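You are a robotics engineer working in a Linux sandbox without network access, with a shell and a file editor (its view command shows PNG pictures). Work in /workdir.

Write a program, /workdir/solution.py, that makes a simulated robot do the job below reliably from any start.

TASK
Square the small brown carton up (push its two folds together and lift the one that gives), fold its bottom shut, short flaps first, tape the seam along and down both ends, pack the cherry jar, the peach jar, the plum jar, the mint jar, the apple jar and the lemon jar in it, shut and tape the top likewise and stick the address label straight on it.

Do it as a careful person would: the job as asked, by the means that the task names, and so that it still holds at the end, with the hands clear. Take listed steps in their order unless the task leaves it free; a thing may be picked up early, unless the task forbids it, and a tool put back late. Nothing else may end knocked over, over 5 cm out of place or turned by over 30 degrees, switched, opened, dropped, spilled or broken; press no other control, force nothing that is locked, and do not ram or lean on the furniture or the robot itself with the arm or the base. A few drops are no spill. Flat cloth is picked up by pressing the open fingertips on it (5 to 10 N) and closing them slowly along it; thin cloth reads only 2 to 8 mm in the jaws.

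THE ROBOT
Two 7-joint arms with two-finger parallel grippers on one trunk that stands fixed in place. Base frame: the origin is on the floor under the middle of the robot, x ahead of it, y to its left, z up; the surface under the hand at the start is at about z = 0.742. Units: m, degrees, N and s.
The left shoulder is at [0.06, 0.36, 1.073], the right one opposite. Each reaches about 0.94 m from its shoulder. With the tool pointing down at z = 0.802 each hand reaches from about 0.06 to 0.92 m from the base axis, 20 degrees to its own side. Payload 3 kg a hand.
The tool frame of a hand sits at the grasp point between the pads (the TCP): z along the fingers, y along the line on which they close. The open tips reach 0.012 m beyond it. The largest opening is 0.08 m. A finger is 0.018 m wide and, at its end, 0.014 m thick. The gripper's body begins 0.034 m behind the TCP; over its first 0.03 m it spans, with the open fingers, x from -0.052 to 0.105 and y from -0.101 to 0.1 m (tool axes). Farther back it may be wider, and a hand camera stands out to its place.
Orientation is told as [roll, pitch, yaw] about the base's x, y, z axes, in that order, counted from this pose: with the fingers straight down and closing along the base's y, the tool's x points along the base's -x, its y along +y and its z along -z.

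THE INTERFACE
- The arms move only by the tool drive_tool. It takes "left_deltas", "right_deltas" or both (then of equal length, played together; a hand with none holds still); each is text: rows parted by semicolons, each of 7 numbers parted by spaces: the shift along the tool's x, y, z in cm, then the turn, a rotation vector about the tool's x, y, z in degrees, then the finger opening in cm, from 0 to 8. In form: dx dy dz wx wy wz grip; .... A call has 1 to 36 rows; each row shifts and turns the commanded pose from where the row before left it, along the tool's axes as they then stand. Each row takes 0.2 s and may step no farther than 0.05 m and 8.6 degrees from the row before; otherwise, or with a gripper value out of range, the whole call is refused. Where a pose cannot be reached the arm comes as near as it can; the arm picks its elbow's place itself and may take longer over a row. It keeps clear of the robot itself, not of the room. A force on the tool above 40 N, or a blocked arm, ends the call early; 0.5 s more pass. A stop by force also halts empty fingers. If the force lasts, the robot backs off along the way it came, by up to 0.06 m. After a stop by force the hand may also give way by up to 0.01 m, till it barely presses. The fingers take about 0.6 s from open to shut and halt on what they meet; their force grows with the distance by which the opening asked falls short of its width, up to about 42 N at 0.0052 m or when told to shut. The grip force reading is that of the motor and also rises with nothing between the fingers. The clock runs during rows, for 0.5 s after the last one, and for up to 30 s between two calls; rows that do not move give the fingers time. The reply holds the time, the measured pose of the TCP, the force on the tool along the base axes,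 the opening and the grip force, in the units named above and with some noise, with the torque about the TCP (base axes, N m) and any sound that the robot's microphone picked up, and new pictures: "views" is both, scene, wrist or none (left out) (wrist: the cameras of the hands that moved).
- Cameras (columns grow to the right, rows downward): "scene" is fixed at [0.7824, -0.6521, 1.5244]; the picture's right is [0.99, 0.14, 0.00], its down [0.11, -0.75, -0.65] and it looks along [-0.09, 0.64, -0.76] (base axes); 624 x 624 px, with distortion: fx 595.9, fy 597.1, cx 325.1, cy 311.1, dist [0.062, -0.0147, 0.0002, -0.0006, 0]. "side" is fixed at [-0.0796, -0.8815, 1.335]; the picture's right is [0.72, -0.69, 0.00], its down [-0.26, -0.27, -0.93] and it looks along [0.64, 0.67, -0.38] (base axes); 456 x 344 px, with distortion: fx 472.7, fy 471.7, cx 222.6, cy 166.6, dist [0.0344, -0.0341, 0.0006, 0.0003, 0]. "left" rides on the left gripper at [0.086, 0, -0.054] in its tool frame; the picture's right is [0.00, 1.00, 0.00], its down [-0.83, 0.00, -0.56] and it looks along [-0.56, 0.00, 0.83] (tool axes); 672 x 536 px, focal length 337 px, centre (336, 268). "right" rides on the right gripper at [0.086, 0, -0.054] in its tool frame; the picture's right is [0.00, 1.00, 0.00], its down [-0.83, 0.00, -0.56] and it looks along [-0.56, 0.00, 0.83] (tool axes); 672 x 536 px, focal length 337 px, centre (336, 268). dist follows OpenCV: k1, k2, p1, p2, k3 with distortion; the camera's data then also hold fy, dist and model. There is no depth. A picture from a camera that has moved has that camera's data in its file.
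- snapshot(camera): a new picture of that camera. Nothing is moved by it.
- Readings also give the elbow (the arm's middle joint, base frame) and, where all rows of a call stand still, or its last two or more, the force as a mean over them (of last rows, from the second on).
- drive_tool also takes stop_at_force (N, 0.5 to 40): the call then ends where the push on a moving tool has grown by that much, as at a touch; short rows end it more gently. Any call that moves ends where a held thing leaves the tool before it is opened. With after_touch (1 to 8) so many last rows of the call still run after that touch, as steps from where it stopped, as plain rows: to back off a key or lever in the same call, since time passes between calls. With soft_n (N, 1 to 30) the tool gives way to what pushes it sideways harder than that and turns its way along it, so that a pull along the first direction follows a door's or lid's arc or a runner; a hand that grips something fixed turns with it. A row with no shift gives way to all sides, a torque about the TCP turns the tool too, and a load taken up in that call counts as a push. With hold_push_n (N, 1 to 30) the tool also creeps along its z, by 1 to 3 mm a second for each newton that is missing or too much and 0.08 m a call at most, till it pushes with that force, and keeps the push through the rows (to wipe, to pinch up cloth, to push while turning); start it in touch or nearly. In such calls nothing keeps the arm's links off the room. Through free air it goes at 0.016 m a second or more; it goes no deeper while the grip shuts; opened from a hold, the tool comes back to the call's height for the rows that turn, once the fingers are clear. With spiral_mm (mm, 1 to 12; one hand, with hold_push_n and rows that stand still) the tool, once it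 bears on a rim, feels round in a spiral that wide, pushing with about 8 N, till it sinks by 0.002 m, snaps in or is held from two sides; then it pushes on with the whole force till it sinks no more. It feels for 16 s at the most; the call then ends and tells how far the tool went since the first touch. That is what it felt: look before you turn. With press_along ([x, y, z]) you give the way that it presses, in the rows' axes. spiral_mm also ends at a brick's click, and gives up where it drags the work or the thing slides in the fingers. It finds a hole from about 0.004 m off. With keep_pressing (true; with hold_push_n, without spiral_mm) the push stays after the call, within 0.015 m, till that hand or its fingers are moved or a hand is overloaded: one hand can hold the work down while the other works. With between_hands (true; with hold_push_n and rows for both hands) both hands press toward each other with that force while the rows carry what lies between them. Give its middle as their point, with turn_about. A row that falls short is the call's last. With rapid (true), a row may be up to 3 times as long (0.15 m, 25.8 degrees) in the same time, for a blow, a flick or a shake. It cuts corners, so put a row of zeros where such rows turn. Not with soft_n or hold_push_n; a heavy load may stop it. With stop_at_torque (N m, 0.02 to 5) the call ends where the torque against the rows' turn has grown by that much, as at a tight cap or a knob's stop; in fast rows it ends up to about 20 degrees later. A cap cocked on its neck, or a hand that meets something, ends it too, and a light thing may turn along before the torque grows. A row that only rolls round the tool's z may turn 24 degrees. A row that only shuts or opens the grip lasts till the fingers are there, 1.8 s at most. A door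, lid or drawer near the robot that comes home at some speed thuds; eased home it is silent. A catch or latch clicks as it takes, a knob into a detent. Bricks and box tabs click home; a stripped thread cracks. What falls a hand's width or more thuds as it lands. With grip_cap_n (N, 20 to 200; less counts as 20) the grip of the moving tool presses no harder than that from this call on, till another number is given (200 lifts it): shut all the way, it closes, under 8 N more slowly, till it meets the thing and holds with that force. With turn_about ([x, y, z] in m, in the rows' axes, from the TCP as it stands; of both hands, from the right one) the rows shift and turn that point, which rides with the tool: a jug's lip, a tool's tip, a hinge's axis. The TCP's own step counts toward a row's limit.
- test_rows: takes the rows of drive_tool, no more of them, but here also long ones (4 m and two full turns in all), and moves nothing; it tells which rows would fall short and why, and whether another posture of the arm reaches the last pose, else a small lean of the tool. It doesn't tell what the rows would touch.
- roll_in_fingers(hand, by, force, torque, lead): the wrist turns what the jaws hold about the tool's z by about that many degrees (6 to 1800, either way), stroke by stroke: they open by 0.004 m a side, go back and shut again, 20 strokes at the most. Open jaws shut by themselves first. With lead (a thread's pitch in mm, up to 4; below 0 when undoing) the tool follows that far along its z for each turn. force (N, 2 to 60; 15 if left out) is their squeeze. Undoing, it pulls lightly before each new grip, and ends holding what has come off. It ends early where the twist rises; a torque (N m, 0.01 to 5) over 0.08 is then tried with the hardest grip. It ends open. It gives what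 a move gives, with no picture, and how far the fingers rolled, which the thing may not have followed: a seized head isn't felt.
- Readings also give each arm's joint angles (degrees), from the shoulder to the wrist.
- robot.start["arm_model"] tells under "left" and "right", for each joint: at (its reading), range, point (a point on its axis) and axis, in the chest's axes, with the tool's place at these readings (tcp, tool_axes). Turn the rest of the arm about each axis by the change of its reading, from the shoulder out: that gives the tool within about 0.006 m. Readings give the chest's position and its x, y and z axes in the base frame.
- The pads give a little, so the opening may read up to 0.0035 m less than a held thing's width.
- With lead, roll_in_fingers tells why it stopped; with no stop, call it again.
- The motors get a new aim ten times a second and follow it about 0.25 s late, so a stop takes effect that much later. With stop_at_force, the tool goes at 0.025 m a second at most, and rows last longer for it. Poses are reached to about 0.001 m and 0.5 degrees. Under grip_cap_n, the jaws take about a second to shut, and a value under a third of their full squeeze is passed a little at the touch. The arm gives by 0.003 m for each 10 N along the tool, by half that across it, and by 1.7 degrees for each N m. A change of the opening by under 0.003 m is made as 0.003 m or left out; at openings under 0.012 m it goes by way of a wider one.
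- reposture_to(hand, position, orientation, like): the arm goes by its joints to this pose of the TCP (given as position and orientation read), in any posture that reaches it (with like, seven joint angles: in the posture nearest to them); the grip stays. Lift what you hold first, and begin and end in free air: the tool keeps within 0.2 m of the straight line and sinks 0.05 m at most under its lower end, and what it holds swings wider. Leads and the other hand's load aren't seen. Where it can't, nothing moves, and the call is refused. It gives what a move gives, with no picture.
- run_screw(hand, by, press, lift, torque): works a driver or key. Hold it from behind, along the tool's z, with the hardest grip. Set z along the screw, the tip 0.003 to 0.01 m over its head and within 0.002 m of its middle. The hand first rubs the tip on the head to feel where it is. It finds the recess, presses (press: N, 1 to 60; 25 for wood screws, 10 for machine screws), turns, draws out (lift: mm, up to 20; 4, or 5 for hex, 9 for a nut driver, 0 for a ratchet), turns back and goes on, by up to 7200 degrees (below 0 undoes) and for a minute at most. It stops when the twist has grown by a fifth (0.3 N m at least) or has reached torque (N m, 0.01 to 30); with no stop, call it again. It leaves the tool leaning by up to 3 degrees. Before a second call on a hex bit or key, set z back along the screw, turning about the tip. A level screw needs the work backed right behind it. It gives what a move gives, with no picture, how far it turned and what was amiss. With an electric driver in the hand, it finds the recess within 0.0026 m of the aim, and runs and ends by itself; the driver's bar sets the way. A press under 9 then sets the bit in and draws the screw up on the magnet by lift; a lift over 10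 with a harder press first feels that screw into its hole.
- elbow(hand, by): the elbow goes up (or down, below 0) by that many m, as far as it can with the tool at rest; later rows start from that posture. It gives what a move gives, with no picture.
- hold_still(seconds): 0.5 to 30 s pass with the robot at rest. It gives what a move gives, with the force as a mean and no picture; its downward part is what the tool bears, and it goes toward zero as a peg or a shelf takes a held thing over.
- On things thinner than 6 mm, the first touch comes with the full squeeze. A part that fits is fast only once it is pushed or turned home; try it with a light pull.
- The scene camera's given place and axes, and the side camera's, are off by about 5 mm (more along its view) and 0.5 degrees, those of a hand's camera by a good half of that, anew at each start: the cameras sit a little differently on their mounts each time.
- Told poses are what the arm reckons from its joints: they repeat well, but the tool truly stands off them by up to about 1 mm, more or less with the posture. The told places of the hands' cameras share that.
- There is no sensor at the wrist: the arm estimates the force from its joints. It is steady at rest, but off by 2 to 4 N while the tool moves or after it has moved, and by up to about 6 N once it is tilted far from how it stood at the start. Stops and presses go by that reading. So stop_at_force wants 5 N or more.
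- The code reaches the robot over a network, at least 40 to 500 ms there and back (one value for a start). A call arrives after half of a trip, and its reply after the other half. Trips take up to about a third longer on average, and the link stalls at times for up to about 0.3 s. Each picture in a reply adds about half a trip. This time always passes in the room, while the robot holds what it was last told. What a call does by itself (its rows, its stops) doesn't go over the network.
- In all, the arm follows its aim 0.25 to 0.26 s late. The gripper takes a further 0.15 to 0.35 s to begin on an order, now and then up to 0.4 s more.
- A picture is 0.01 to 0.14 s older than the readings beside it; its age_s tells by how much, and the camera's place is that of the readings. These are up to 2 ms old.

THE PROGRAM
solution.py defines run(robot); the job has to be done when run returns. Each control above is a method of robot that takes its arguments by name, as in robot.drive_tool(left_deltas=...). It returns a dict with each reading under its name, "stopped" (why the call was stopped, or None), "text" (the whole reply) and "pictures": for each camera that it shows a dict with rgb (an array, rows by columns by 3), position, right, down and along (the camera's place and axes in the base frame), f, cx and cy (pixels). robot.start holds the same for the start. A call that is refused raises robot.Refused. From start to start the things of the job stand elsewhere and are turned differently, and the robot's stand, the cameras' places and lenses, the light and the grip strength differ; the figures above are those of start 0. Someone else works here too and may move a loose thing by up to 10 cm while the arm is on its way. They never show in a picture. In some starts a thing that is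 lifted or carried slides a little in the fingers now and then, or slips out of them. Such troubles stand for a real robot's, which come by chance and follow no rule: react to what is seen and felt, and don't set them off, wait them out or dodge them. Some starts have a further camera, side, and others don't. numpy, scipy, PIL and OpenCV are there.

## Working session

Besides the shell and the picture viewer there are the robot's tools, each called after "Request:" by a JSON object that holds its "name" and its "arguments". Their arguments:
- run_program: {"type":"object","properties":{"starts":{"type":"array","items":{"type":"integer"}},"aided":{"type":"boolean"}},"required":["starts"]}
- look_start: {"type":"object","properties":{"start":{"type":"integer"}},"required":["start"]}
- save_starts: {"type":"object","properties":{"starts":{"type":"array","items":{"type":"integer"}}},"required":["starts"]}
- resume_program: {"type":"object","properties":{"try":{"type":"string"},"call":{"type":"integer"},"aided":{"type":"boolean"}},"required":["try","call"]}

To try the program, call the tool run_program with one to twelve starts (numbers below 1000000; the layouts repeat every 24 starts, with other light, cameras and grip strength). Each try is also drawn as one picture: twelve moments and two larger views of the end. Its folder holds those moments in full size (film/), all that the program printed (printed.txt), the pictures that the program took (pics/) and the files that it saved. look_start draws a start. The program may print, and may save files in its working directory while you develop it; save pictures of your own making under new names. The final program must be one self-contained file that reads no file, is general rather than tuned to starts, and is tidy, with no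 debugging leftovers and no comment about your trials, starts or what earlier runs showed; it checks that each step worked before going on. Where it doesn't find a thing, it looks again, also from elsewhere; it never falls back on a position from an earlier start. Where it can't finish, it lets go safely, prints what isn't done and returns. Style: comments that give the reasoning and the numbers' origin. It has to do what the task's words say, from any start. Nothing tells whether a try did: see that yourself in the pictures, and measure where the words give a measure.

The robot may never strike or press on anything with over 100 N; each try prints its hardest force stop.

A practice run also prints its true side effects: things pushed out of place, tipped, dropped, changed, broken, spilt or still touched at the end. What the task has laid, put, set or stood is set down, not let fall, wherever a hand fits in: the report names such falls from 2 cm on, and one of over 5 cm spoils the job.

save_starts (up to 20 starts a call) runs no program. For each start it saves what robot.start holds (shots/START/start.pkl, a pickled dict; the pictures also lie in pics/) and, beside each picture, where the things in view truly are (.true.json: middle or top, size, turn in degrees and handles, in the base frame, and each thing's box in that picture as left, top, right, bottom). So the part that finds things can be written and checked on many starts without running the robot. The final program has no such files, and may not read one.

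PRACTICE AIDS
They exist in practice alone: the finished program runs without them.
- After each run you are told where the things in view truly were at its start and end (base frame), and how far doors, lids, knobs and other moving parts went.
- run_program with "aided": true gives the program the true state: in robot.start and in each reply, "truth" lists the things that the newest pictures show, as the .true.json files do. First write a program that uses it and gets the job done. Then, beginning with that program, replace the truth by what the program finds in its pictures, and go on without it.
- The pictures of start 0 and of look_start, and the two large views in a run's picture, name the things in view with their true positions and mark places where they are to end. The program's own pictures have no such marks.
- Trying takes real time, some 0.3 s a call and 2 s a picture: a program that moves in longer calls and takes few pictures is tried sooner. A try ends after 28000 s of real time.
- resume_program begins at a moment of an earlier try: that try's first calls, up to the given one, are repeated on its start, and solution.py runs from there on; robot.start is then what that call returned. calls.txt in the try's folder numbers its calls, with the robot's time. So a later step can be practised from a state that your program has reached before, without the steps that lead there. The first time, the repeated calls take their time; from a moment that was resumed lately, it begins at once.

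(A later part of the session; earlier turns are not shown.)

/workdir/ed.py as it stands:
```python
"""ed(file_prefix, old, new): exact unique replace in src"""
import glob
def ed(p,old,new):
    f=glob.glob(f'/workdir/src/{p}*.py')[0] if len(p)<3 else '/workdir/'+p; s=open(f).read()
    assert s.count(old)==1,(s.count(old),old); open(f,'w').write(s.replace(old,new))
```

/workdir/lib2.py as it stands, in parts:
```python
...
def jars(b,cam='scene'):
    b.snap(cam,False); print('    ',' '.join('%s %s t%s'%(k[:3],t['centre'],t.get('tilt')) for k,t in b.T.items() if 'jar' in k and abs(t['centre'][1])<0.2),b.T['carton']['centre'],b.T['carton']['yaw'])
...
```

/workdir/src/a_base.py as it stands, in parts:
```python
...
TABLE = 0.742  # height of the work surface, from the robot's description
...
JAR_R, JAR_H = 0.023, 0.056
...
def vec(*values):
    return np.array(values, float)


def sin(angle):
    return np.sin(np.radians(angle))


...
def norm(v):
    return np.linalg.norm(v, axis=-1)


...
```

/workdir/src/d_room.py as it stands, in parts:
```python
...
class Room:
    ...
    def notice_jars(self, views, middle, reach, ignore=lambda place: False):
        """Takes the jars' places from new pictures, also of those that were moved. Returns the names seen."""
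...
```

Request:
{"name": "run_program", "arguments": {"starts": [1,104,110], "aided": true}}

```text
start 1: the program ran to its end; ended at 159 s after 98 calls; force stops 0; side effects: gift apple was dropped, not set down; picture: runs/088_start1/film.png
truly, at the start (base frame, m): small brown carton middle [0.642, 0.169, 0.744], turned -77.0 degrees; cherry jar middle [0.625, 0.363, 0.77], turned -122.0 degrees; small brown carton inside top [0.603, 0.16, 0.82], turned -77.0 degrees; peach jar middle [0.72, 0.382, 0.77], turned -5.0 degrees; plum jar middle [0.796, 0.363, 0.77], turned 80.0 degrees; mint jar middle [0.663, -0.207, 0.77], turned -48.0 degrees; apple jar middle [0.765, -0.108, 0.77], turned 106.0 degrees; lemon jar middle [0.9, -0.147, 0.77], turned 32.0 degrees; address label middle [0.76, -0.245, 0.817], turned -90.0 degrees; small brown carton right bottom flap middle [0.606, -0.024, 0.746], turned to -0.0 degrees (shut 90.0, open 0.0); small brown carton back bottom flap middle [0.595, 0.004, 0.753], turned to 0.0 degrees (shut 90.0, open 0.0); small brown carton left bottom flap middle [0.557, 0.18, 0.75], turned to 0.0 degrees (shut 90.0, open 0.0); small brown carton right wall middle [0.683, -0.006, 0.746], turned to 2.0 degrees (shut 90.0, open 0.0); small brown carton back wall middle [0.676, 0.023, 0.753], turned to 178.0 degrees (shut 90.0, open 0.0); small brown carton front bottom flap middle [0.56, 0.15, 0.744], turned to 0.0 degrees (shut 90.0, open 0.0); small brown carton left wall middle [0.635, 0.199, 0.75], turned to 2.0 degrees (shut 90.0, open 0.0)
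truly, at the end (base frame, m): small brown carton middle [0.642, 0.172, 0.744], turned -77.0 degrees; cherry jar middle [0.624, 0.362, 0.77], turned -122.0 degrees; small brown carton inside top [0.604, 0.163, 0.82], turned -77.0 degrees; peach jar middle [0.663, 0.434, 0.765], turned -66.0 degrees; plum jar middle [0.593, 0.474, 0.77], turned 85.0 degrees; mint jar middle [0.62, -0.27, 0.765], turned -142.0 degrees; apple jar middle [0.859, -0.125, 0.765], turned -21.0 degrees; lemon jar middle [0.901, -0.148, 0.77], turned 33.0 degrees; address label middle [0.76, -0.245, 0.817], turned -90.0 degrees; small brown carton right top flap middle [0.761, 0.015, 0.746], turned to 0.2 degrees (shut 90.0, open 0.0); small brown carton back top flap middle [0.758, 0.045, 0.753], turned to 0.1 degrees (shut 90.0, open 0.0); small brown carton right wall middle [0.684, -0.004, 0.746], turned to 2.0 degrees (shut 90.0, open 0.0); label feeder middle [0.786, -0.245, 0.779], turned -90.0 degrees; small brown carton back wall middle [0.677, 0.026, 0.753], turned to 178.0 degrees (shut 90.0, open 0.0); carton leaflet middle [0.961, 0.14, 0.875], turned -92.0 degrees; small brown carton right bottom flap middle [0.606, -0.022, 0.746], turned to 0.1 degrees (shut 90.0, open 0.0)
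truly, parts that move: small brown carton right bottom flap turns from 90 (shut) to 0 (open) degrees: -0 at the start, -0 to 0.1 on the way, 0.1 at the end; small brown carton back bottom flap turns from 90 (shut) to 0 (open) degrees: 0 at the start, 0 to 0 on the way, 0 at the end; small brown carton left bottom flap turns from 90 (shut) to 0 (open) degrees: 0 at the start, 0 to 0 on the way, 0 at the end; small brown carton right wall turns from 90 (shut) to 0 (open) degrees: 2 at the start, 2 to 2 on the way, 2 at the end; small brown carton back wall turns from 90 (shut) to 0 (open) degrees: 178 at the start, 178 to 178 on the way, 178 at the end; small brown carton front bottom flap turns from 90 (shut) to 0 (open) degrees: 0 at the start, 0 to 0 on the way, 0 at the end; small brown carton left wall turns from 90 (shut) to 0 (open) degrees: 2 at the start, 2 to 2 on the way, 2 at the end; small brown carton left top flap turns from 90 (shut) to 0 (open) degrees: 0 at the start, 0 to 0 on the way, 0 at the end

start 104: the program ran to its end; ended at 343 s after 185 calls; force stops 0; side effects: gift lemon was dropped, not set down; picture: runs/088_start104/film.png
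truly, at the start (base frame, m): small brown carton middle [0.67, 0.1, 0.744], turned -91.0 degrees; cherry jar middle [0.638, 0.264, 0.77], turned -98.0 degrees; small brown carton inside top [0.63, 0.101, 0.82], turned -91.0 degrees; peach jar middle [0.716, 0.28, 0.77], turned -7.0 degrees; plum jar middle [0.801, 0.249, 0.77], turned -87.0 degrees; mint jar middle [0.634, -0.266, 0.77], turned -154.0 degrees; apple jar middle [0.747, -0.244, 0.77], turned -178.0 degrees; lemon jar middle [0.819, -0.215, 0.77], turned 10.0 degrees; address label middle [0.76, -0.345, 0.817], turned -90.0 degrees; label feeder middle [0.786, -0.345, 0.779], turned -90.0 degrees; small brown carton left wall middle [0.67, 0.13, 0.75], turned to 2.0 degrees (shut 90.0, open 0.0); small brown carton left bottom flap middle [0.59, 0.131, 0.75], turned to 0.0 degrees (shut 90.0, open 0.0); small brown carton left top flap middle [0.75, 0.129, 0.75], turned to 0.0 degrees (shut 90.0, open 0.0); small brown carton front bottom flap middle [0.586, 0.101, 0.744], turned to 0.0 degrees (shut 90.0, open 0.0); small brown carton right wall middle [0.668, -0.08, 0.746], turned to 2.0 degrees (shut 90.0, open 0.0); small brown carton right bottom flap middle [0.588, -0.079, 0.746], turned to -0.0 degrees (shut 90.0, open 0.0)
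truly, at the end (base frame, m): small brown carton middle [0.67, 0.1, 0.744], turned -91.0 degrees; cherry jar middle [0.604, 0.348, 0.77], turned 158.0 degrees; small brown carton inside top [0.63, 0.101, 0.82], turned -91.0 degrees; peach jar middle [0.63, 0.483, 0.77], turned 34.0 degrees; plum jar middle [0.59, 0.424, 0.77], turned -101.0 degrees; mint jar middle [0.589, -0.207, 0.77], turned 87.0 degrees; apple jar middle [0.602, -0.301, 0.77], turned -148.0 degrees; lemon jar middle [0.916, -0.212, 0.765], turned -77.0 degrees; address label middle [0.76, -0.345, 0.817], turned -90.0 degrees; label feeder middle [0.786, -0.345, 0.779], turned -90.0 degrees; small brown carton right top flap middle [0.748, -0.081, 0.746], turned to -0.0 degrees (shut 90.0, open 0.0); small brown carton back top flap middle [0.752, -0.051, 0.753], turned to 0.0 degrees (shut 90.0, open 0.0); small brown carton right wall middle [0.668, -0.08, 0.746], turned to 2.0 degrees (shut 90.0, open 0.0); small brown carton back wall middle [0.668, -0.05, 0.753], turned to 178.0 degrees (shut 90.0, open 0.0); carton leaflet middle [0.955, 0.055, 0.875], turned -87.0 degrees; small brown carton right bottom flap middle [0.588, -0.079, 0.746], turned to -0.0 degrees (shut 90.0, open 0.0)
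truly, parts that move: small brown carton left wall turns from 90 (shut) to 0 (open) degrees: 2 at the start, 2 to 2 on the way, 2 at the end; small brown carton left bottom flap turns from 90 (shut) to 0 (open) degrees: 0 at the start, 0 to 0 on the way, 0 at the end; small brown carton left top flap turns from 90 (shut) to 0 (open) degrees: 0 at the start, 0 to 0 on the way, 0 at the end; small brown carton front bottom flap turns from 90 (shut) to 0 (open) degrees: 0 at the start, 0 to 0 on the way, 0 at the end; small brown carton right wall turns from 90 (shut) to 0 (open) degrees: 2 at the start, 2 to 2 on the way, 2 at the end; small brown carton right bottom flap turns from 90 (shut) to 0 (open) degrees: -0 at the start, -0 to -0 on the way, -0 at the end; small brown carton right top flap turns from 90 (shut) to 0 (open) degrees: -0 at the start, -0 to -0 on the way, -0 at the end; small brown carton front top flap turns from 90 (shut) to 0 (open) degrees: 0 at the start, 0 to 0 on the way, 0 at the end

start 110: the program ran to its end; ended at 328 s after 159 calls; force stops 0; side effects: none; picture: runs/088_start110/film.png
truly, at the start (base frame, m): small brown carton middle [0.635, 0.198, 0.744], turned -80.0 degrees; cherry jar middle [0.614, 0.364, 0.77], turned 38.0 degrees; small brown carton inside top [0.596, 0.191, 0.82], turned -80.0 degrees; peach jar middle [0.7, 0.362, 0.77], turned -178.0 degrees; plum jar middle [0.796, 0.377, 0.77], turned -17.0 degrees; mint jar middle [0.678, -0.116, 0.77], turned -1.0 degrees; apple jar middle [0.596, -0.197, 0.77], turned -48.0 degrees; lemon jar middle [0.893, -0.171, 0.77], turned 74.0 degrees; address label middle [0.744, -0.228, 0.817], turned -95.0 degrees; small brown carton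 left wall middle [0.63, 0.227, 0.75], turned to 2.0 degrees (shut 90.0, open 0.0); small brown carton left top flap middle [0.709, 0.241, 0.75], turned to 0.0 degrees (shut 90.0, open 0.0); small brown carton left bottom flap middle [0.551, 0.214, 0.75], turned to 0.0 degrees (shut 90.0, open 0.0); small brown carton front top flap middle [0.718, 0.212, 0.744], turned to 0.0 degrees (shut 90.0, open 0.0); small brown carton front bottom flap middle [0.553, 0.183, 0.744], turned to 0.0 degrees (shut 90.0, open 0.0); red tape gun middle [0.794, 0.502, 0.771], turned -3.0 degrees; small brown carton right bottom flap middle [0.587, 0.007, 0.746], turned to -0.0 degrees (shut 90.0, open 0.0)
truly, at the end (base frame, m): small brown carton middle [0.635, 0.198, 0.744], turned -80.0 degrees; cherry jar middle [0.653, 0.459, 0.77], turned 79.0 degrees; small brown carton inside top [0.596, 0.191, 0.82], turned -80.0 degrees; peach jar middle [0.602, 0.605, 0.77], turned -67.0 degrees; plum jar middle [0.59, 0.504, 0.77], turned -33.0 degrees; mint jar middle [0.632, -0.108, 0.765], turned 137.0 degrees; apple jar middle [0.617, -0.254, 0.765], turned -138.0 degrees; lemon jar middle [0.893, -0.171, 0.77], turned 74.0 degrees; address label middle [0.744, -0.228, 0.817], turned -95.0 degrees; red tape gun middle [0.794, 0.502, 0.771], turned -3.0 degrees; label feeder middle [0.77, -0.231, 0.779], turned -95.0 degrees; small brown carton left top flap middle [0.709, 0.241, 0.75], turned to 0.0 degrees (shut 90.0, open 0.0); small brown carton left wall middle [0.63, 0.227, 0.75], turned to 2.0 degrees (shut 90.0, open 0.0); small brown carton left bottom flap middle [0.551, 0.214, 0.75], turned to 0.0 degrees (shut 90.0, open 0.0)
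truly, parts that move: small brown carton left wall turns from 90 (shut) to 0 (open) degrees: 2 at the start, 2 to 2 on the way, 2 at the end; small brown carton left top flap turns from 90 (shut) to 0 (open) degrees: 0 at the start, 0 to 0 on the way, 0 at the end; small brown carton left bottom flap turns from 90 (shut) to 0 (open) degrees: 0 at the start, 0 to 0 on the way, 0 at the end; small brown carton front top flap turns from 90 (shut) to 0 (open) degrees: 0 at the start, 0 to 0 on the way, 0 at the end; small brown carton front bottom flap turns from 90 (shut) to 0 (open) degrees: 0 at the start, 0 to 0 on the way, 0 at the end; small brown carton right bottom flap turns from 90 (shut) to 0 (open) degrees: -0 at the start, -0 to -0 on the way, -0 at the end; small brown carton right wall turns from 90 (shut) to 0 (open) degrees: 2 at the start, 2 to 2 on the way, 2 at the end; small brown carton right top flap turns from 90 (shut) to 0 (open) degrees: -0 at the start, -0 to -0 on the way, -0 at the end
```

```bash
cd /workdir && grep -hE "CASE|FALLEN|DONE|skip|CRASH|STOP|Error" runs/088_*/log.txt | cut -c1-150
```

```text
== CASE plum
skip nodrop
DONE plum [0.593  0.4742 0.798 ] [0.593, 0.474, 0.77] 0
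== CASE lemon
skip lemon no way to grip the lemon jar
== CASE mint
DONE mint [ 0.6049 -0.2718  0.798 ] [0.62, -0.27, 0.765] 90
== CASE peach
  FALLEN peach [ 0.6623  0.4352 30.    ] [0.663, 0.434, 0.765] 90
skip peach the peach jar lies where there is no room for the hand
== CASE apple
skip apple right hand out of reach, approached as far as the arm can: row 6 (row 6: the arm is stretched; short by 0.009 m and 5.0 degrees)
== CASE cherry
  FALLEN cherry [ 0.6295  0.2815 10.    ] [0.63, 0.279, 0.765] 90
DONE cherry [0.604  0.3485 0.798 ] [0.604, 0.348, 0.77] 0
== CASE mint
  FALLEN mint [ 0.6516 -0.2667 20.    ] [0.65, -0.266, 0.765] 90
DONE mint [ 0.5892 -0.2064  0.798 ] [0.589, -0.207, 0.77] 0
== CASE apple
  FALLEN apple [ 0.6977 -0.232  90.    ] [0.701, -0.232, 0.765] 90
DONE apple [ 0.6029 -0.2993  0.798 ] [0.602, -0.301, 0.77] 0
== CASE plum
skip nodrop
DONE plum [0.591  0.4237 0.798 ] [0.59, 0.424, 0.77] 0
== CASE peach
skip nodrop
DONE peach [0.631  0.4837 0.798 ] [0.63, 0.483, 0.77] 0
== CASE lemon
skip lemon right hand out of reach, approached as far as the arm can: row 5 (row 5: the arm is stretched; short by 0.005 m and 3.0 degrees)
== CASE lemon
skip lemon no way to grip the lemon jar
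== CASE plum
skip nodrop
DONE plum [0.591  0.5035 0.798 ] [0.59, 0.504, 0.77] 0
== CASE mint
  FALLEN mint [ 0.6308 -0.1079 50.    ] [0.632, -0.108, 0.765] 90
skip mint the mint jar lies where there is no room for the hand
== CASE cherry
  FALLEN cherry [ 0.6179  0.4276 30.    ] [0.619, 0.425, 0.765] 90
DONE cherry [0.6532 0.4592 0.798 ] [0.653, 0.459, 0.77] 0
== CASE apple
  FALLEN apple [  0.6169  -0.2537 310.    ] [0.617, -0.254, 0.765] 90
skip apple the apple jar lies where there is no room for the hand
== CASE peach
  FALLEN peach [ 0.6601  0.3721 20.    ] [0.661, 0.368, 0.765] 90
157 swing_to:1208  |l 0.618,0.577,0.876 lag -3.3,3.3,-0.6 F -1,1,-3 g44.9/21 q-35,29,10,107,16,56,-112 STOP stopped in row 12 (left hand): the arm was
skip peach stopped in row 12 (left hand): the arm was blocked (hand on something outside); the commanded pose is now the measured one
```

```bash
cd /workdir && sed -n '/CASE peach/,$p' runs/088_start110/log.txt | cut -c1-150 | tail -12; sed -n '/CASE mint/,/CASE peach/p' runs/088_start1/log.txt | cut -c1-130 | tail -14; grep -E "LAYOUT|parked" /tmp/f.txt | sed -e 's/work.*wall/wall/; s/gun.*//' | paste - - | cut -c1-170
```

```text
151 set_down:1265  |l 0.612,0.583,0.781 lag 0.5,-0.1,0.0 F -1,1,-2 g44.9/19 q-25,34,3,122,11,16,-41 
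152 set_down:1266  |l 0.612,0.584,0.772 lag 1.1,0.0,1.3 F -1,-0,2 g44.9/20 q-25,35,3,121,11,15,-41 
153 set_down:1267  |l 0.612,0.584,0.772 lag 1.3,0.0,1.3 F -1,0,-1 g63.9/0 q-25,35,3,121,11,15,-41 
154 set_down:1268  |l 0.612,0.584,0.771 lag 1.1,0.1,0.2 F 0,-1,-0 g63.9/0 q-9,50,-11,88,-5,71,-23 
155 stand_up:1179  |l 0.612,0.583,0.771 lag 0.7,-0.5,-0.3 F 0,-2,-1 g44.9/21 q-9,50,-11,88,-5,71,-23 
156 set_down:1262  |l 0.612,0.583,0.876 lag 0.6,-0.1,-0.9 F 1,-1,-2 g44.9/21 q-8,39,-12,90,-6,80,-25 
157 swing_to:1208  |l 0.618,0.577,0.876 lag -3.3,3.3,-0.6 F -1,1,-3 g44.9/21 q-35,29,10,107,16,56,-112 STOP stopped in row 12 (left hand): the arm was
skip peach stopped in row 12 (left hand): the arm was blocked (hand on something outside); the commanded pose is now the measured one
158   |l 0.617,0.577,1.000 lag -0.4,0.6,0.4 F -0,0,-1 g79.9/0 q-35,19,10,104,16,70,-108 heard: thud 
== TROUBLE done ['<module>:28']
    TRUTH box 0.6480 0.1235 0.7480 psi -80.1 age 36 ctn [0.635, 0.198, 0.744] y-80.0 t0 lewa 2 leto 0 lebo 0 frto 0 frbo 0
    cherr 0.653,0.459,0.770 peach 0.602,0.605,0.770 plum  0.590,0.504,0.770 mint  0.632,-0.108,0.765 y137.0 t90 apple 0.617,-0.254,0.765 y-138.0 t90 l
51 take_jar:1232  |r 0.664,-0.206,0.810 lag 0.1,0.1,-0.3 F -0,1,-1 g45.4/21 q9,35,5,110,-5,35,33 
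52 carry:1134  |r 0.664,-0.206,0.932 lag 0.0,-0.2,0.2 F -0,0,-0 g45.4/21 q8,22,6,110,-3,48,32 
53 swing_to:1208  |r 0.615,-0.265,0.932 lag 0.3,-0.3,0.2 F 1,1,-0 g45.4/22 q9,13,0,124,0,43,62 
54 carry:1134  |r 0.615,-0.265,0.810 lag -0.2,-0.3,-0.4 F 0,1,-2 g45.4/21 q-8,44,8,97,33,77,33 
55 carry:1134  |r 0.615,-0.265,0.810 lag -0.1,-0.3,-0.3 F 0,1,-0 g79.9/0 q-8,44,8,97,33,77,33 
56 look_below:1148  |r 0.615,-0.264,0.982 lag -0.1,0.1,0.0 F 1,1,-1 g79.9/0 q-10,27,8,98,33,91,41 
57 look_below:1150 RP |r 0.615,-0.264,1.013 lag 0.1,0.3,0.6 F -0,0,-1 g79.9/0 q17,6,-7,120,1,54,9 
  JARS app 3.2,2.0
59 look_below:1150 RP |r 0.616,-0.264,1.012 lag 0.4,0.1,-0.2 F -0,0,1 g79.9/0 q5,6,5,120,-1,54,-80 
  JARS min -11.9,-8.0
61 look_below:1150 RP |r 0.615,-0.265,1.012 lag 0.3,-0.0,0.1 F -0,1,0 g79.9/0 q10,6,-0,120,-0,54,30 
  JARS app 3.5,2.2 min -15.1,-1.8
DONE mint [ 0.6049 -0.2718  0.798 ] [0.62, -0.27, 0.765] 90
== CASE peach
LAYOUT 0 wall 0.537 	   parked ch 0.65,0.21>0.59,0.36 pe 0.74,0.18>0.59,0.43 pl 0.81,0.21>0.59,0.26 ap 0.67,-0.26>0.59,-0.25 le 0.90,-0.30>0.59,-0.32
LAYOUT 1 wall 0.684 	   parked ch 0.62,0.36>0.59,0.47 pe 0.72,0.38>0.59,0.54 pl 0.80,0.36>0.65,0.40 ap 0.76,-0.11>0.59,-0.22 le 0.90,-0.15>0.59,-0.29
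LAYOUT 2 wall 0.584 	   parked ch 0.60,0.32>0.59,0.41 pe 0.69,0.28>0.59,0.48
LAYOUT 3 wall 0.588 	   parked ch 0.60,0.29>0.59,0.30 pe 0.72,0.24>0.59,0.37 mi 0.64,-0.23>0.59,-0.23 ap 0.93,-0.31>0.59,-0.30
LAYOUT 4 wall 0.634 	   parked ch 0.62,0.31>0.59,0.32 pe 0.72,0.32>0.59,0.39 pl 0.80,0.33>0.59,0.46 mi 0.76,-0.18>0.59,-0.33 le 0.60,-0.17>0.59,-0.24
LAYOUT 5 wall 0.535 	   parked ch 0.71,0.18>0.59,0.39 pe 0.63,0.23>0.59,0.32 pl 0.86,0.21>0.68,0.27 ap 0.71,-0.26>0.64,-0.28 le 0.79,-0.29>0.59,-0.41
LAYOUT 6 wall 0.687 	   parked ch 0.64,0.38>0.59,0.53 pe 0.71,0.37>0.64,0.42 mi 0.88,-0.16>0.79,-0.11 ap 0.77,-0.12>0.59,-0.27
LAYOUT 7 wall 0.690 	   parked ch 0.65,0.38>0.59,0.23 pe 0.73,0.36>0.59,0.30 pl 0.82,0.38>0.59,0.37 mi 0.90,-0.19>0.64,-0.28 ap 0.67,-0.09>0.59,-0.23 le 0.69,-0.25>0.66,-
LAYOUT 8 wall 0.588 	   parked ch 0.64,0.26>0.59,0.33 pe 0.72,0.28>0.59,0.40 pl 0.80,0.25>0.59,0.47 mi 0.63,-0.27>0.59,-0.23
LAYOUT 9 wall 0.588 	   parked ch 0.59,0.27>0.59,0.33 pe 0.66,0.27>0.59,0.43 mi 0.65,-0.22>0.59,-0.36
LAYOUT 10 wall 0.692 	   parked ch 0.61,0.36>0.59,0.52 pe 0.69,0.35>0.80,0.27 mi 0.61,-0.12>0.59,-0.24 le 0.77,-0.12>0.64,-0.29
LAYOUT 11 wall 0.684 	   parked ch 0.63,0.36>0.59,0.51 pe 0.71,0.35>0.59,0.58 pl 0.83,0.36>0.59,0.41 mi 0.59,-0.13>0.59,-0.26 ap 0.79,-0.09>0.77,-0.13 le 0.62,-0.20>0.64,
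LAYOUT 12 wall 0.690 	   parked pe 0.71,0.37>0.59,0.28 pl 0.81,0.38>0.59,0.43 mi 0.61,-0.12>0.80,-0.10 ap 0.91,-0.15>0.59,-0.22
LAYOUT 13 wall 0.537 	   parked ch 0.63,0.22>0.59,0.24 pe 0.73,0.20>0.59,0.31 pl 0.85,0.21>0.59,0.38
LAYOUT 14 wall 0.686 	   parked ch 0.61,0.36>0.59,0.50 pe 0.70,0.36>0.59,0.57 mi 0.68,-0.12>0.59,-0.27 le 0.89,-0.17>0.76,-0.11
LAYOUT 15 wall 0.591 	   parked ch 0.65,0.24>0.59,0.23 pe 0.72,0.25>0.59,0.30 pl 0.81,0.25>0.59,0.37 mi 0.66,-0.20>0.59,-0.23 le 0.79,-0.22>0.74,-0.22
LAYOUT 16 wall 0.692 	   parked ch 0.61,0.38>0.59,0.56 pe 0.69,0.35>0.75,0.37 mi 0.70,-0.12>0.68,-0.14 ap 0.60,-0.14>0.63,-0.20
LAYOUT 17 wall 0.587 	   parked ch 0.64,0.27>0.59,0.25 pe 0.74,0.27>0.59,0.32 pl 0.84,0.29>0.59,0.39 ap 0.72,-0.21>0.59,-0.23
LAYOUT 18 wall 0.690 	   parked ch 0.60,0.36>0.59,0.52 pe 0.73,0.37>0.59,0.59 pl 0.81,0.37>0.59,0.41 mi 0.89,-0.18>0.78,-0.12 le 0.57,-0.16>0.59,-0.29
LAYOUT 19 wall 0.589 	   parked ch 0.65,0.25>0.59,0.31 pe 0.75,0.27>0.59,0.38 pl 0.89,0.25>0.59,0.45 mi 0.59,-0.20>0.59,-0.31 ap 0.69,-0.20>0.59,-0.38
LAYOUT 20 wall 0.584 	   parked ch 0.63,0.26>0.59,0.23 pe 0.73,0.29>0.59,0.30 ap 0.63,-0.21>0.59,-0.24
LAYOUT 21 wall 0.688 	   parked ch 0.62,0.34>0.59,0.51 pe 0.73,0.36>0.59,0.58 pl 0.81,0.36>0.59,0.41 mi 0.62,-0.15>0.80,-0.12 le 0.73,-0.11>0.59,-0.29
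LAYOUT 22 wall 0.586 	   parked ch 0.61,0.25>0.59,0.31 pe 0.68,0.24>0.59,0.48 pl 0.76,0.25>0.59,0.37 ap 0.70,-0.21>0.59,-0.29
LAYOUT 23 wall 0.589 	   parked ch 0.61,0.24>0.59,0.41 pe 0.73,0.26>0.59,0.48 pl 0.81,0.26>0.59,0.31 ap 0.73,-0.23>0.59,-0.23
```

```bash
cd /workdir && python3 - <<'E'
from ed import ed
ed('f','''        arms, views, sightings = self.arms, [], 0
''','''        arms, views, sightings = self.arms, [], []
''')
ed('f','''            sightings += name in self.room.notice_jars(views[-1:], below[:2], 0.2, self.is_packed)
            if sightings == 2:  # from one side a gleam on a lying jar can pass for a lid
                return None
''','''            if name in self.room.notice_jars(views[-1:], below[:2], 0.2, self.is_packed):
                # A lying jar's label can pass for a lid, but not at the same place from two sides.
                if any(norm(self.room.jars[name] - place) < 0.004 for place in sightings):
                    return None
                sightings.append(self.room.jars[name])
''')
ed('f','''        spots = [vec(x, y, TABLE + JAR_H) for x in np.arange(room.front + 0.045, 0.82, 0.01)
                 for y in np.arange(room.right + 0.04, room.wall - 0.1, 0.01) if side * (y - self.work.origin[1]) > 0]
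''','''        leftmost = room.wall - 0.1 - 0.2 * sin(abs(lean))  # the hand's body and its wrist swing round as it turns
        spots = [vec(x, y, TABLE + JAR_H) for x in np.arange(room.front + 0.045, 0.82, 0.01)
                 for y in np.arange(room.right + 0.04, leftmost, 0.01) if side * (y - self.work.origin[1]) > 0]
''')
E
cp /tmp/f.txt /tmp/f_old.txt; ./fk >/dev/null 2>&1; diff <(sed -E 's/:[0-9]+ / /' /tmp/f_old.txt) <(sed -E 's/:[0-9]+ / /' /tmp/f.txt) | cut -c1-170 | head -30; grep -c TROUBLE /tmp/f.txt
```

```text
278c278
<    parked ch 0.65,0.25>0.59,0.31 pe 0.75,0.27>0.59,0.38 pl 0.89,0.25>0.59,0.45 mi 0.59,-0.20>0.59,-0.31 ap 0.69,-0.20>0.59,-0.38
---
>    parked ch 0.65,0.25>0.59,0.31 pe 0.75,0.27>0.59,0.38 pl 0.89,0.25>0.82,0.12 mi 0.59,-0.20>0.59,-0.31 ap 0.69,-0.20>0.59,-0.38
0
```

```bash
cd /workdir && ./mk final && python3 -m pyflakes solution.py 2>&1 | head; python3 -c "import ast;ast.parse(open('solution.py').read())"; wc solution.py; cp solution.py final_089.py; ls runs/085_start125 runs/085_start125/film; cat runs/085_start125/printed.txt
```

```text
python3.13: No module named pyflakes
 1846 12563 97804 solution.py
runs/085_start125:
calls.txt
film
film.png
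pics
printed.txt
solution.py

runs/085_start125/film:
00_0s.png
01_37s.png
02_73s.png
03_110s.png
04_162s.png
05_228s.png
06_323s.png
07_450s.png
08_617s.png
09_726s.png
10_849s.png
11_975s.png
The carton is packed, taped and labelled.
```

View /workdir/runs/085_start125/film.png

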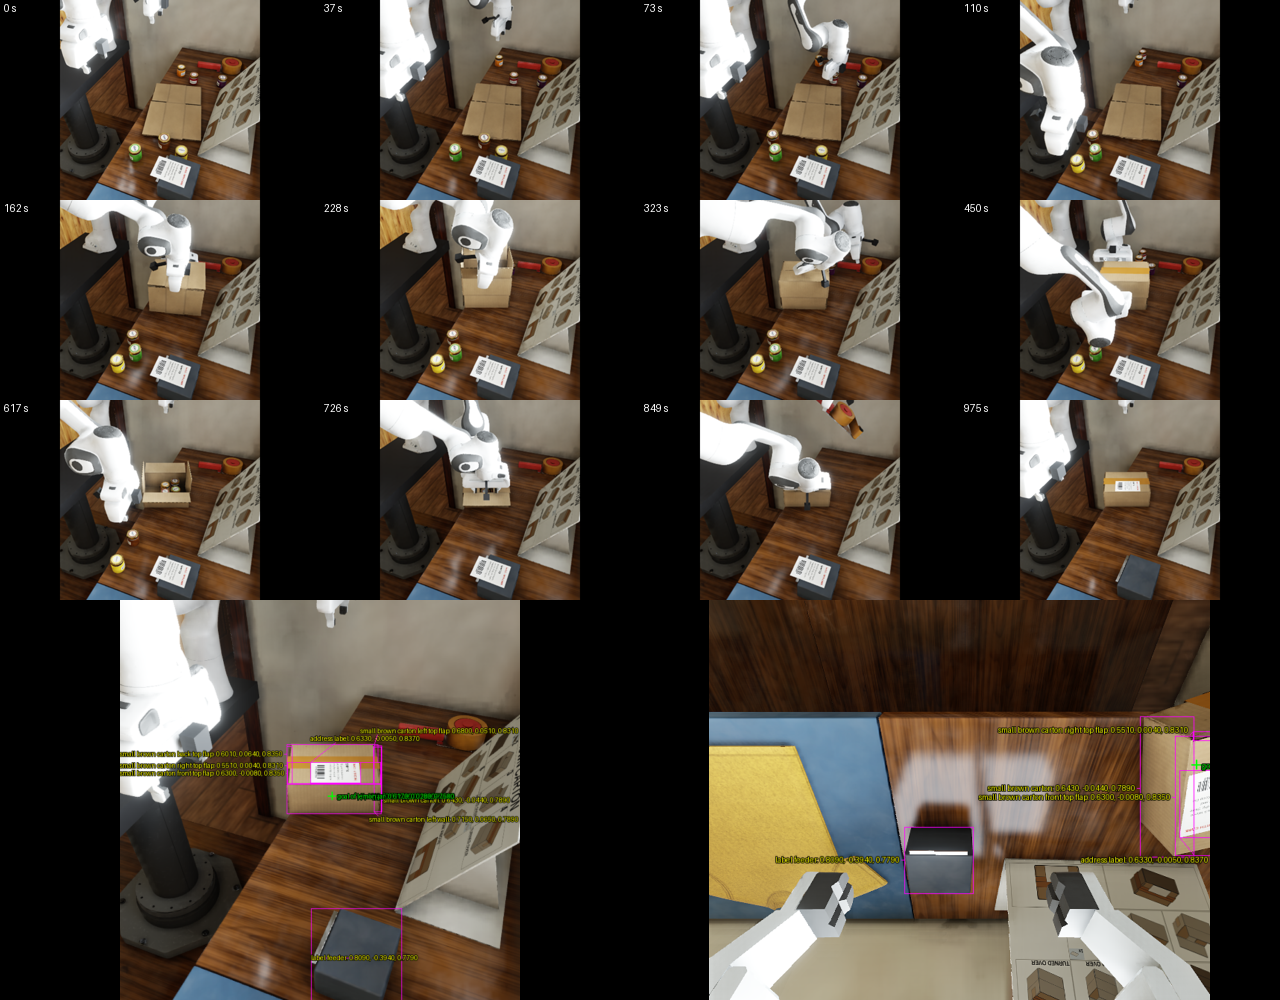

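Request:
{"name": "run_program", "arguments": {"starts": [132,133,134,135,136,137,138,139,140,141,142,143]}}

```text
start 132: the program ran to its end; ended at 956 s after 508 calls; force stops 0; side effects: none; picture: runs/089_start132/film.png
truly, at the start (base frame, m): cherry jar middle [0.606, 0.359, 0.77], turned 115.0 degrees; small brown carton inside top [0.678, 0.165, 0.82], turned -108.0 degrees; peach jar middle [0.714, 0.365, 0.77], turned -82.0 degrees; plum jar middle [0.813, 0.378, 0.77], turned 78.0 degrees; mint jar middle [0.613, -0.116, 0.77], turned 126.0 degrees; apple jar middle [0.906, -0.151, 0.77], turned 88.0 degrees; lemon jar middle [0.654, -0.233, 0.77], turned -142.0 degrees; address label middle [0.741, -0.209, 0.817], turned -93.0 degrees; label feeder middle [0.767, -0.211, 0.779], turned -93.0 degrees; small brown carton left bottom flap middle [0.649, 0.206, 0.75], turned to 0.0 degrees (shut 90.0, open 0.0); small brown carton front bottom flap middle [0.636, 0.178, 0.744], turned to 0.0 degrees (shut 90.0, open 0.0); small brown carton right wall middle [0.66, -0.019, 0.746], turned to 2.0 degrees (shut 90.0, open 0.0); small brown carton right top flap middle [0.736, -0.043, 0.746], turned to -0.0 degrees (shut 90.0, open 0.0); small brown carton back wall middle [0.67, 0.01, 0.753], turned to 178.0 degrees (shut 90.0, open 0.0); small brown carton right bottom flap middle [0.584, 0.006, 0.746], turned to -0.0 degrees (shut 90.0, open 0.0); small brown carton back top flap middle [0.749, -0.016, 0.753], turned to 0.0 degrees (shut 90.0, open 0.0)
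truly, at the end (base frame, m): small brown carton middle [0.649, 0.009, 0.789], turned -158.0 degrees; cherry jar middle [0.628, 0.055, 0.773], turned 109.0 degrees; small brown carton inside top [0.62, 0.08, 0.75], turned -158.0 degrees; peach jar middle [0.608, 0.105, 0.773], turned 153.0 degrees; plum jar middle [0.644, 0.145, 0.777], turned 74.0 degrees; mint jar middle [0.67, 0.085, 0.777], turned 34.0 degrees; apple jar middle [0.595, 0.015, 0.777], turned 101.0 degrees; lemon jar middle [0.568, 0.075, 0.777], turned 45.0 degrees; address label middle [0.634, 0.05, 0.837], turned -68.0 degrees; label feeder middle [0.768, -0.21, 0.779], turned -93.0 degrees; small brown carton back wall middle [0.591, 0.151, 0.789], turned to 90.0 degrees (shut 90.0, open 0.0); small brown carton back top flap middle [0.605, 0.116, 0.835], turned to 90.2 degrees (shut 90.0, open 0.0); red tape gun middle [0.798, 0.528, 0.771], turned 16.0 degrees; small brown carton right top flap middle [0.557, 0.054, 0.831], turned to 89.9 degrees (shut 90.0, open 0.0); small brown carton front top flap middle [0.635, 0.045, 0.835], turned to 90.2 degrees (shut 90.0, open 0.0); small brown carton right wall middle [0.521, 0.04, 0.789], turned to 90.0 degrees (shut 90.0, open 0.0)
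truly, parts that move: small brown carton left bottom flap turns from 90 (shut) to 0 (open) degrees: 0 at the start, 0 to 111.4 on the way, 89.7 at the end; small brown carton front bottom flap turns from 90 (shut) to 0 (open) degrees: 0 at the start, -150.1 to 90.3 on the way, 90 at the end; small brown carton right wall turns from 90 (shut) to 0 (open) degrees: 2 at the start, 2 to 135 on the way, 90 at the end; small brown carton right top flap turns from 90 (shut) to 0 (open) degrees: -0 at the start, -0 to 104.4 on the way, 89.9 at the end; small brown carton back wall turns from 90 (shut) to 0 (open) degrees: 178 at the start, 45 to 178 on the way, 90 at the end; small brown carton right bottom flap turns from 90 (shut) to 0 (open) degrees: -0 at the start, -0 to 109.4 on the way, 89.7 at the end; small brown carton back top flap turns from 90 (shut) to 0 (open) degrees: 0 at the start, -149.6 to 90.3 on the way, 90.2 at the end; small brown carton left wall turns from 90 (shut) to 0 (open) degrees: 2 at the start, 2 to 135 on the way, 90 at the end
The carton is packed, taped and labelled.

start 133: the program ran to its end; ended at 479 s after 250 calls; force stops 0; side effects: none; picture: runs/089_start133/film.png
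truly, at the start (base frame, m): small brown carton middle [0.701, 0.035, 0.744], turned -79.0 degrees; cherry jar middle [0.632, 0.224, 0.77], turned 98.0 degrees; small brown carton inside top [0.663, 0.028, 0.82], turned -79.0 degrees; peach jar middle [0.735, 0.199, 0.77], turned -99.0 degrees; plum jar middle [0.849, 0.211, 0.77], turned -92.0 degrees; mint jar middle [0.652, -0.319, 0.77], turned 21.0 degrees; apple jar middle [0.614, -0.41, 0.77], turned -122.0 degrees; lemon jar middle [0.577, -0.25, 0.77], turned -69.0 degrees; address label middle [0.846, -0.38, 0.817], turned -102.0 degrees; small brown carton left bottom flap middle [0.617, 0.049, 0.75], turned to 0.0 degrees (shut 90.0, open 0.0); small brown carton left wall middle [0.696, 0.065, 0.75], turned to 2.0 degrees (shut 90.0, open 0.0); small brown carton front bottom flap middle [0.619, 0.019, 0.744], turned to 0.0 degrees (shut 90.0, open 0.0); small brown carton left top flap middle [0.774, 0.08, 0.75], turned to 0.0 degrees (shut 90.0, open 0.0); small brown carton front top flap middle [0.784, 0.051, 0.744], turned to 0.0 degrees (shut 90.0, open 0.0); small brown carton right bottom flap middle [0.658, -0.157, 0.746], turned to -0.0 degrees (shut 90.0, open 0.0); small brown carton back bottom flap middle [0.648, -0.128, 0.753], turned to 0.0 degrees (shut 90.0, open 0.0)
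truly, at the end (base frame, m): small brown carton middle [0.64, -0.049, 0.789], turned -160.0 degrees; cherry jar middle [0.587, 0.148, 0.77], turned 110.0 degrees; small brown carton inside top [0.613, 0.023, 0.75], turned -160.0 degrees; peach jar middle [0.59, 0.314, 0.77], turned -128.0 degrees; plum jar middle [0.589, 0.384, 0.77], turned 18.0 degrees; mint jar middle [0.652, -0.319, 0.77], turned 21.0 degrees; apple jar middle [0.614, -0.41, 0.77], turned -122.0 degrees; lemon jar middle [0.577, -0.25, 0.77], turned -69.0 degrees; address label middle [0.846, -0.38, 0.817], turned -102.0 degrees; small brown carton back top flap middle [0.571, 0.13, 0.84], turned to -82.4 degrees (shut 90.0, open 0.0); small brown carton left top flap middle [0.713, 0.06, 0.869], turned to -1.3 degrees (shut 90.0, open 0.0); small brown carton back wall middle [0.584, 0.094, 0.789], turned to 91.0 degrees (shut 90.0, open 0.0); small brown carton right top flap middle [0.512, -0.015, 0.869], turned to 0.8 degrees (shut 90.0, open 0.0); small brown carton left wall middle [0.712, 0.06, 0.789], turned to 89.0 degrees (shut 90.0, open 0.0); small brown carton back bottom flap middle [0.598, 0.058, 0.744], turned to 90.2 degrees (shut 90.0, open 0.0); small brown carton left bottom flap middle [0.677, 0.046, 0.748], turned to 89.9 degrees (shut 90.0, open 0.0)
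truly, parts that move: small brown carton left bottom flap turns from 90 (shut) to 0 (open) degrees: 0 at the start, 0 to 109.6 on the way, 89.9 at the end; small brown carton left wall turns from 90 (shut) to 0 (open) degrees: 2 at the start, 2 to 135 on the way, 89 at the end; small brown carton front bottom flap turns from 90 (shut) to 0 (open) degrees: 0 at the start, -148.7 to 90.3 on the way, 90.2 at the end; small brown carton left top flap turns from 90 (shut) to 0 (open) degrees: 0 at the start, -1.3 to 0 on the way, -1.3 at the end; small brown carton front top flap turns from 90 (shut) to 0 (open) degrees: 0 at the start, -149.1 to 2.6 on the way, -82.4 at the end; small brown carton right bottom flap turns from 90 (shut) to 0 (open) degrees: -0 at the start, -0 to 108.6 on the way, 89.9 at the end; small brown carton back bottom flap turns from 90 (shut) to 0 (open) degrees: 0 at the start, -148.6 to 90.3 on the way, 90.2 at the end; small brown carton right wall turns from 90 (shut) to 0 (open) degrees: 2 at the start, 2 to 135 on the way, 89 at the end
Stopped: no way to grip the cherry jar. Not done: pack the jars; fold the top shut; tape the top; stick the label on.

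start 134: the program ran to its end; ended at 990 s after 494 calls; force stops 0; side effects: none; picture: runs/089_start134/film.png
truly, at the start (base frame, m): small brown carton middle [0.635, 0.198, 0.744], turned -80.0 degrees; cherry jar middle [0.614, 0.364, 0.77], turned 38.0 degrees; small brown carton inside top [0.596, 0.191, 0.82], turned -80.0 degrees; peach jar middle [0.7, 0.363, 0.77], turned -178.0 degrees; plum jar middle [0.795, 0.378, 0.77], turned -17.0 degrees; mint jar middle [0.678, -0.116, 0.77], turned -1.0 degrees; apple jar middle [0.596, -0.196, 0.77], turned -48.0 degrees; lemon jar middle [0.893, -0.171, 0.77], turned 74.0 degrees; address label middle [0.744, -0.228, 0.817], turned -95.0 degrees; small brown carton left bottom flap middle [0.551, 0.214, 0.75], turned to 0.0 degrees (shut 90.0, open 0.0); small brown carton front bottom flap middle [0.553, 0.184, 0.744], turned to 0.0 degrees (shut 90.0, open 0.0); small brown carton left wall middle [0.63, 0.228, 0.75], turned to 2.0 degrees (shut 90.0, open 0.0); small brown carton right bottom flap middle [0.587, 0.007, 0.746], turned to -0.0 degrees (shut 90.0, open 0.0); small brown carton back bottom flap middle [0.578, 0.036, 0.753], turned to 0.0 degrees (shut 90.0, open 0.0); small brown carton left top flap middle [0.709, 0.241, 0.75], turned to 0.0 degrees (shut 90.0, open 0.0); small brown carton right wall middle [0.666, 0.02, 0.746], turned to 2.0 degrees (shut 90.0, open 0.0)
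truly, at the end (base frame, m): small brown carton middle [0.633, -0.017, 0.789], turned -159.0 degrees; cherry jar middle [0.616, 0.029, 0.773], turned -14.0 degrees; small brown carton inside top [0.605, 0.054, 0.75], turned -159.0 degrees; mint jar middle [0.658, 0.058, 0.777], turned 6.0 degrees; apple jar middle [0.576, -0.01, 0.777], turned 102.0 degrees; lemon jar middle [0.554, 0.051, 0.777], turned 150.0 degrees; address label middle [0.62, 0.023, 0.837], turned -69.0 degrees; label feeder middle [0.77, -0.23, 0.779], turned -95.0 degrees; small brown carton back wall middle [0.577, 0.126, 0.789], turned to 90.5 degrees (shut 90.0, open 0.0); small brown carton back top flap middle [0.591, 0.09, 0.835], turned to 90.2 degrees (shut 90.0, open 0.0); red tape gun middle [0.796, 0.503, 0.771], turned -3.0 degrees; small brown carton front top flap middle [0.619, 0.018, 0.835], turned to 90.2 degrees (shut 90.0, open 0.0); small brown carton right top flap middle [0.541, 0.03, 0.831], turned to 89.9 degrees (shut 90.0, open 0.0); small brown carton right wall middle [0.505, 0.016, 0.789], turned to 89.5 degrees (shut 90.0, open 0.0); small brown carton left top flap middle [0.669, 0.079, 0.831], turned to 89.9 degrees (shut 90.0, open 0.0)
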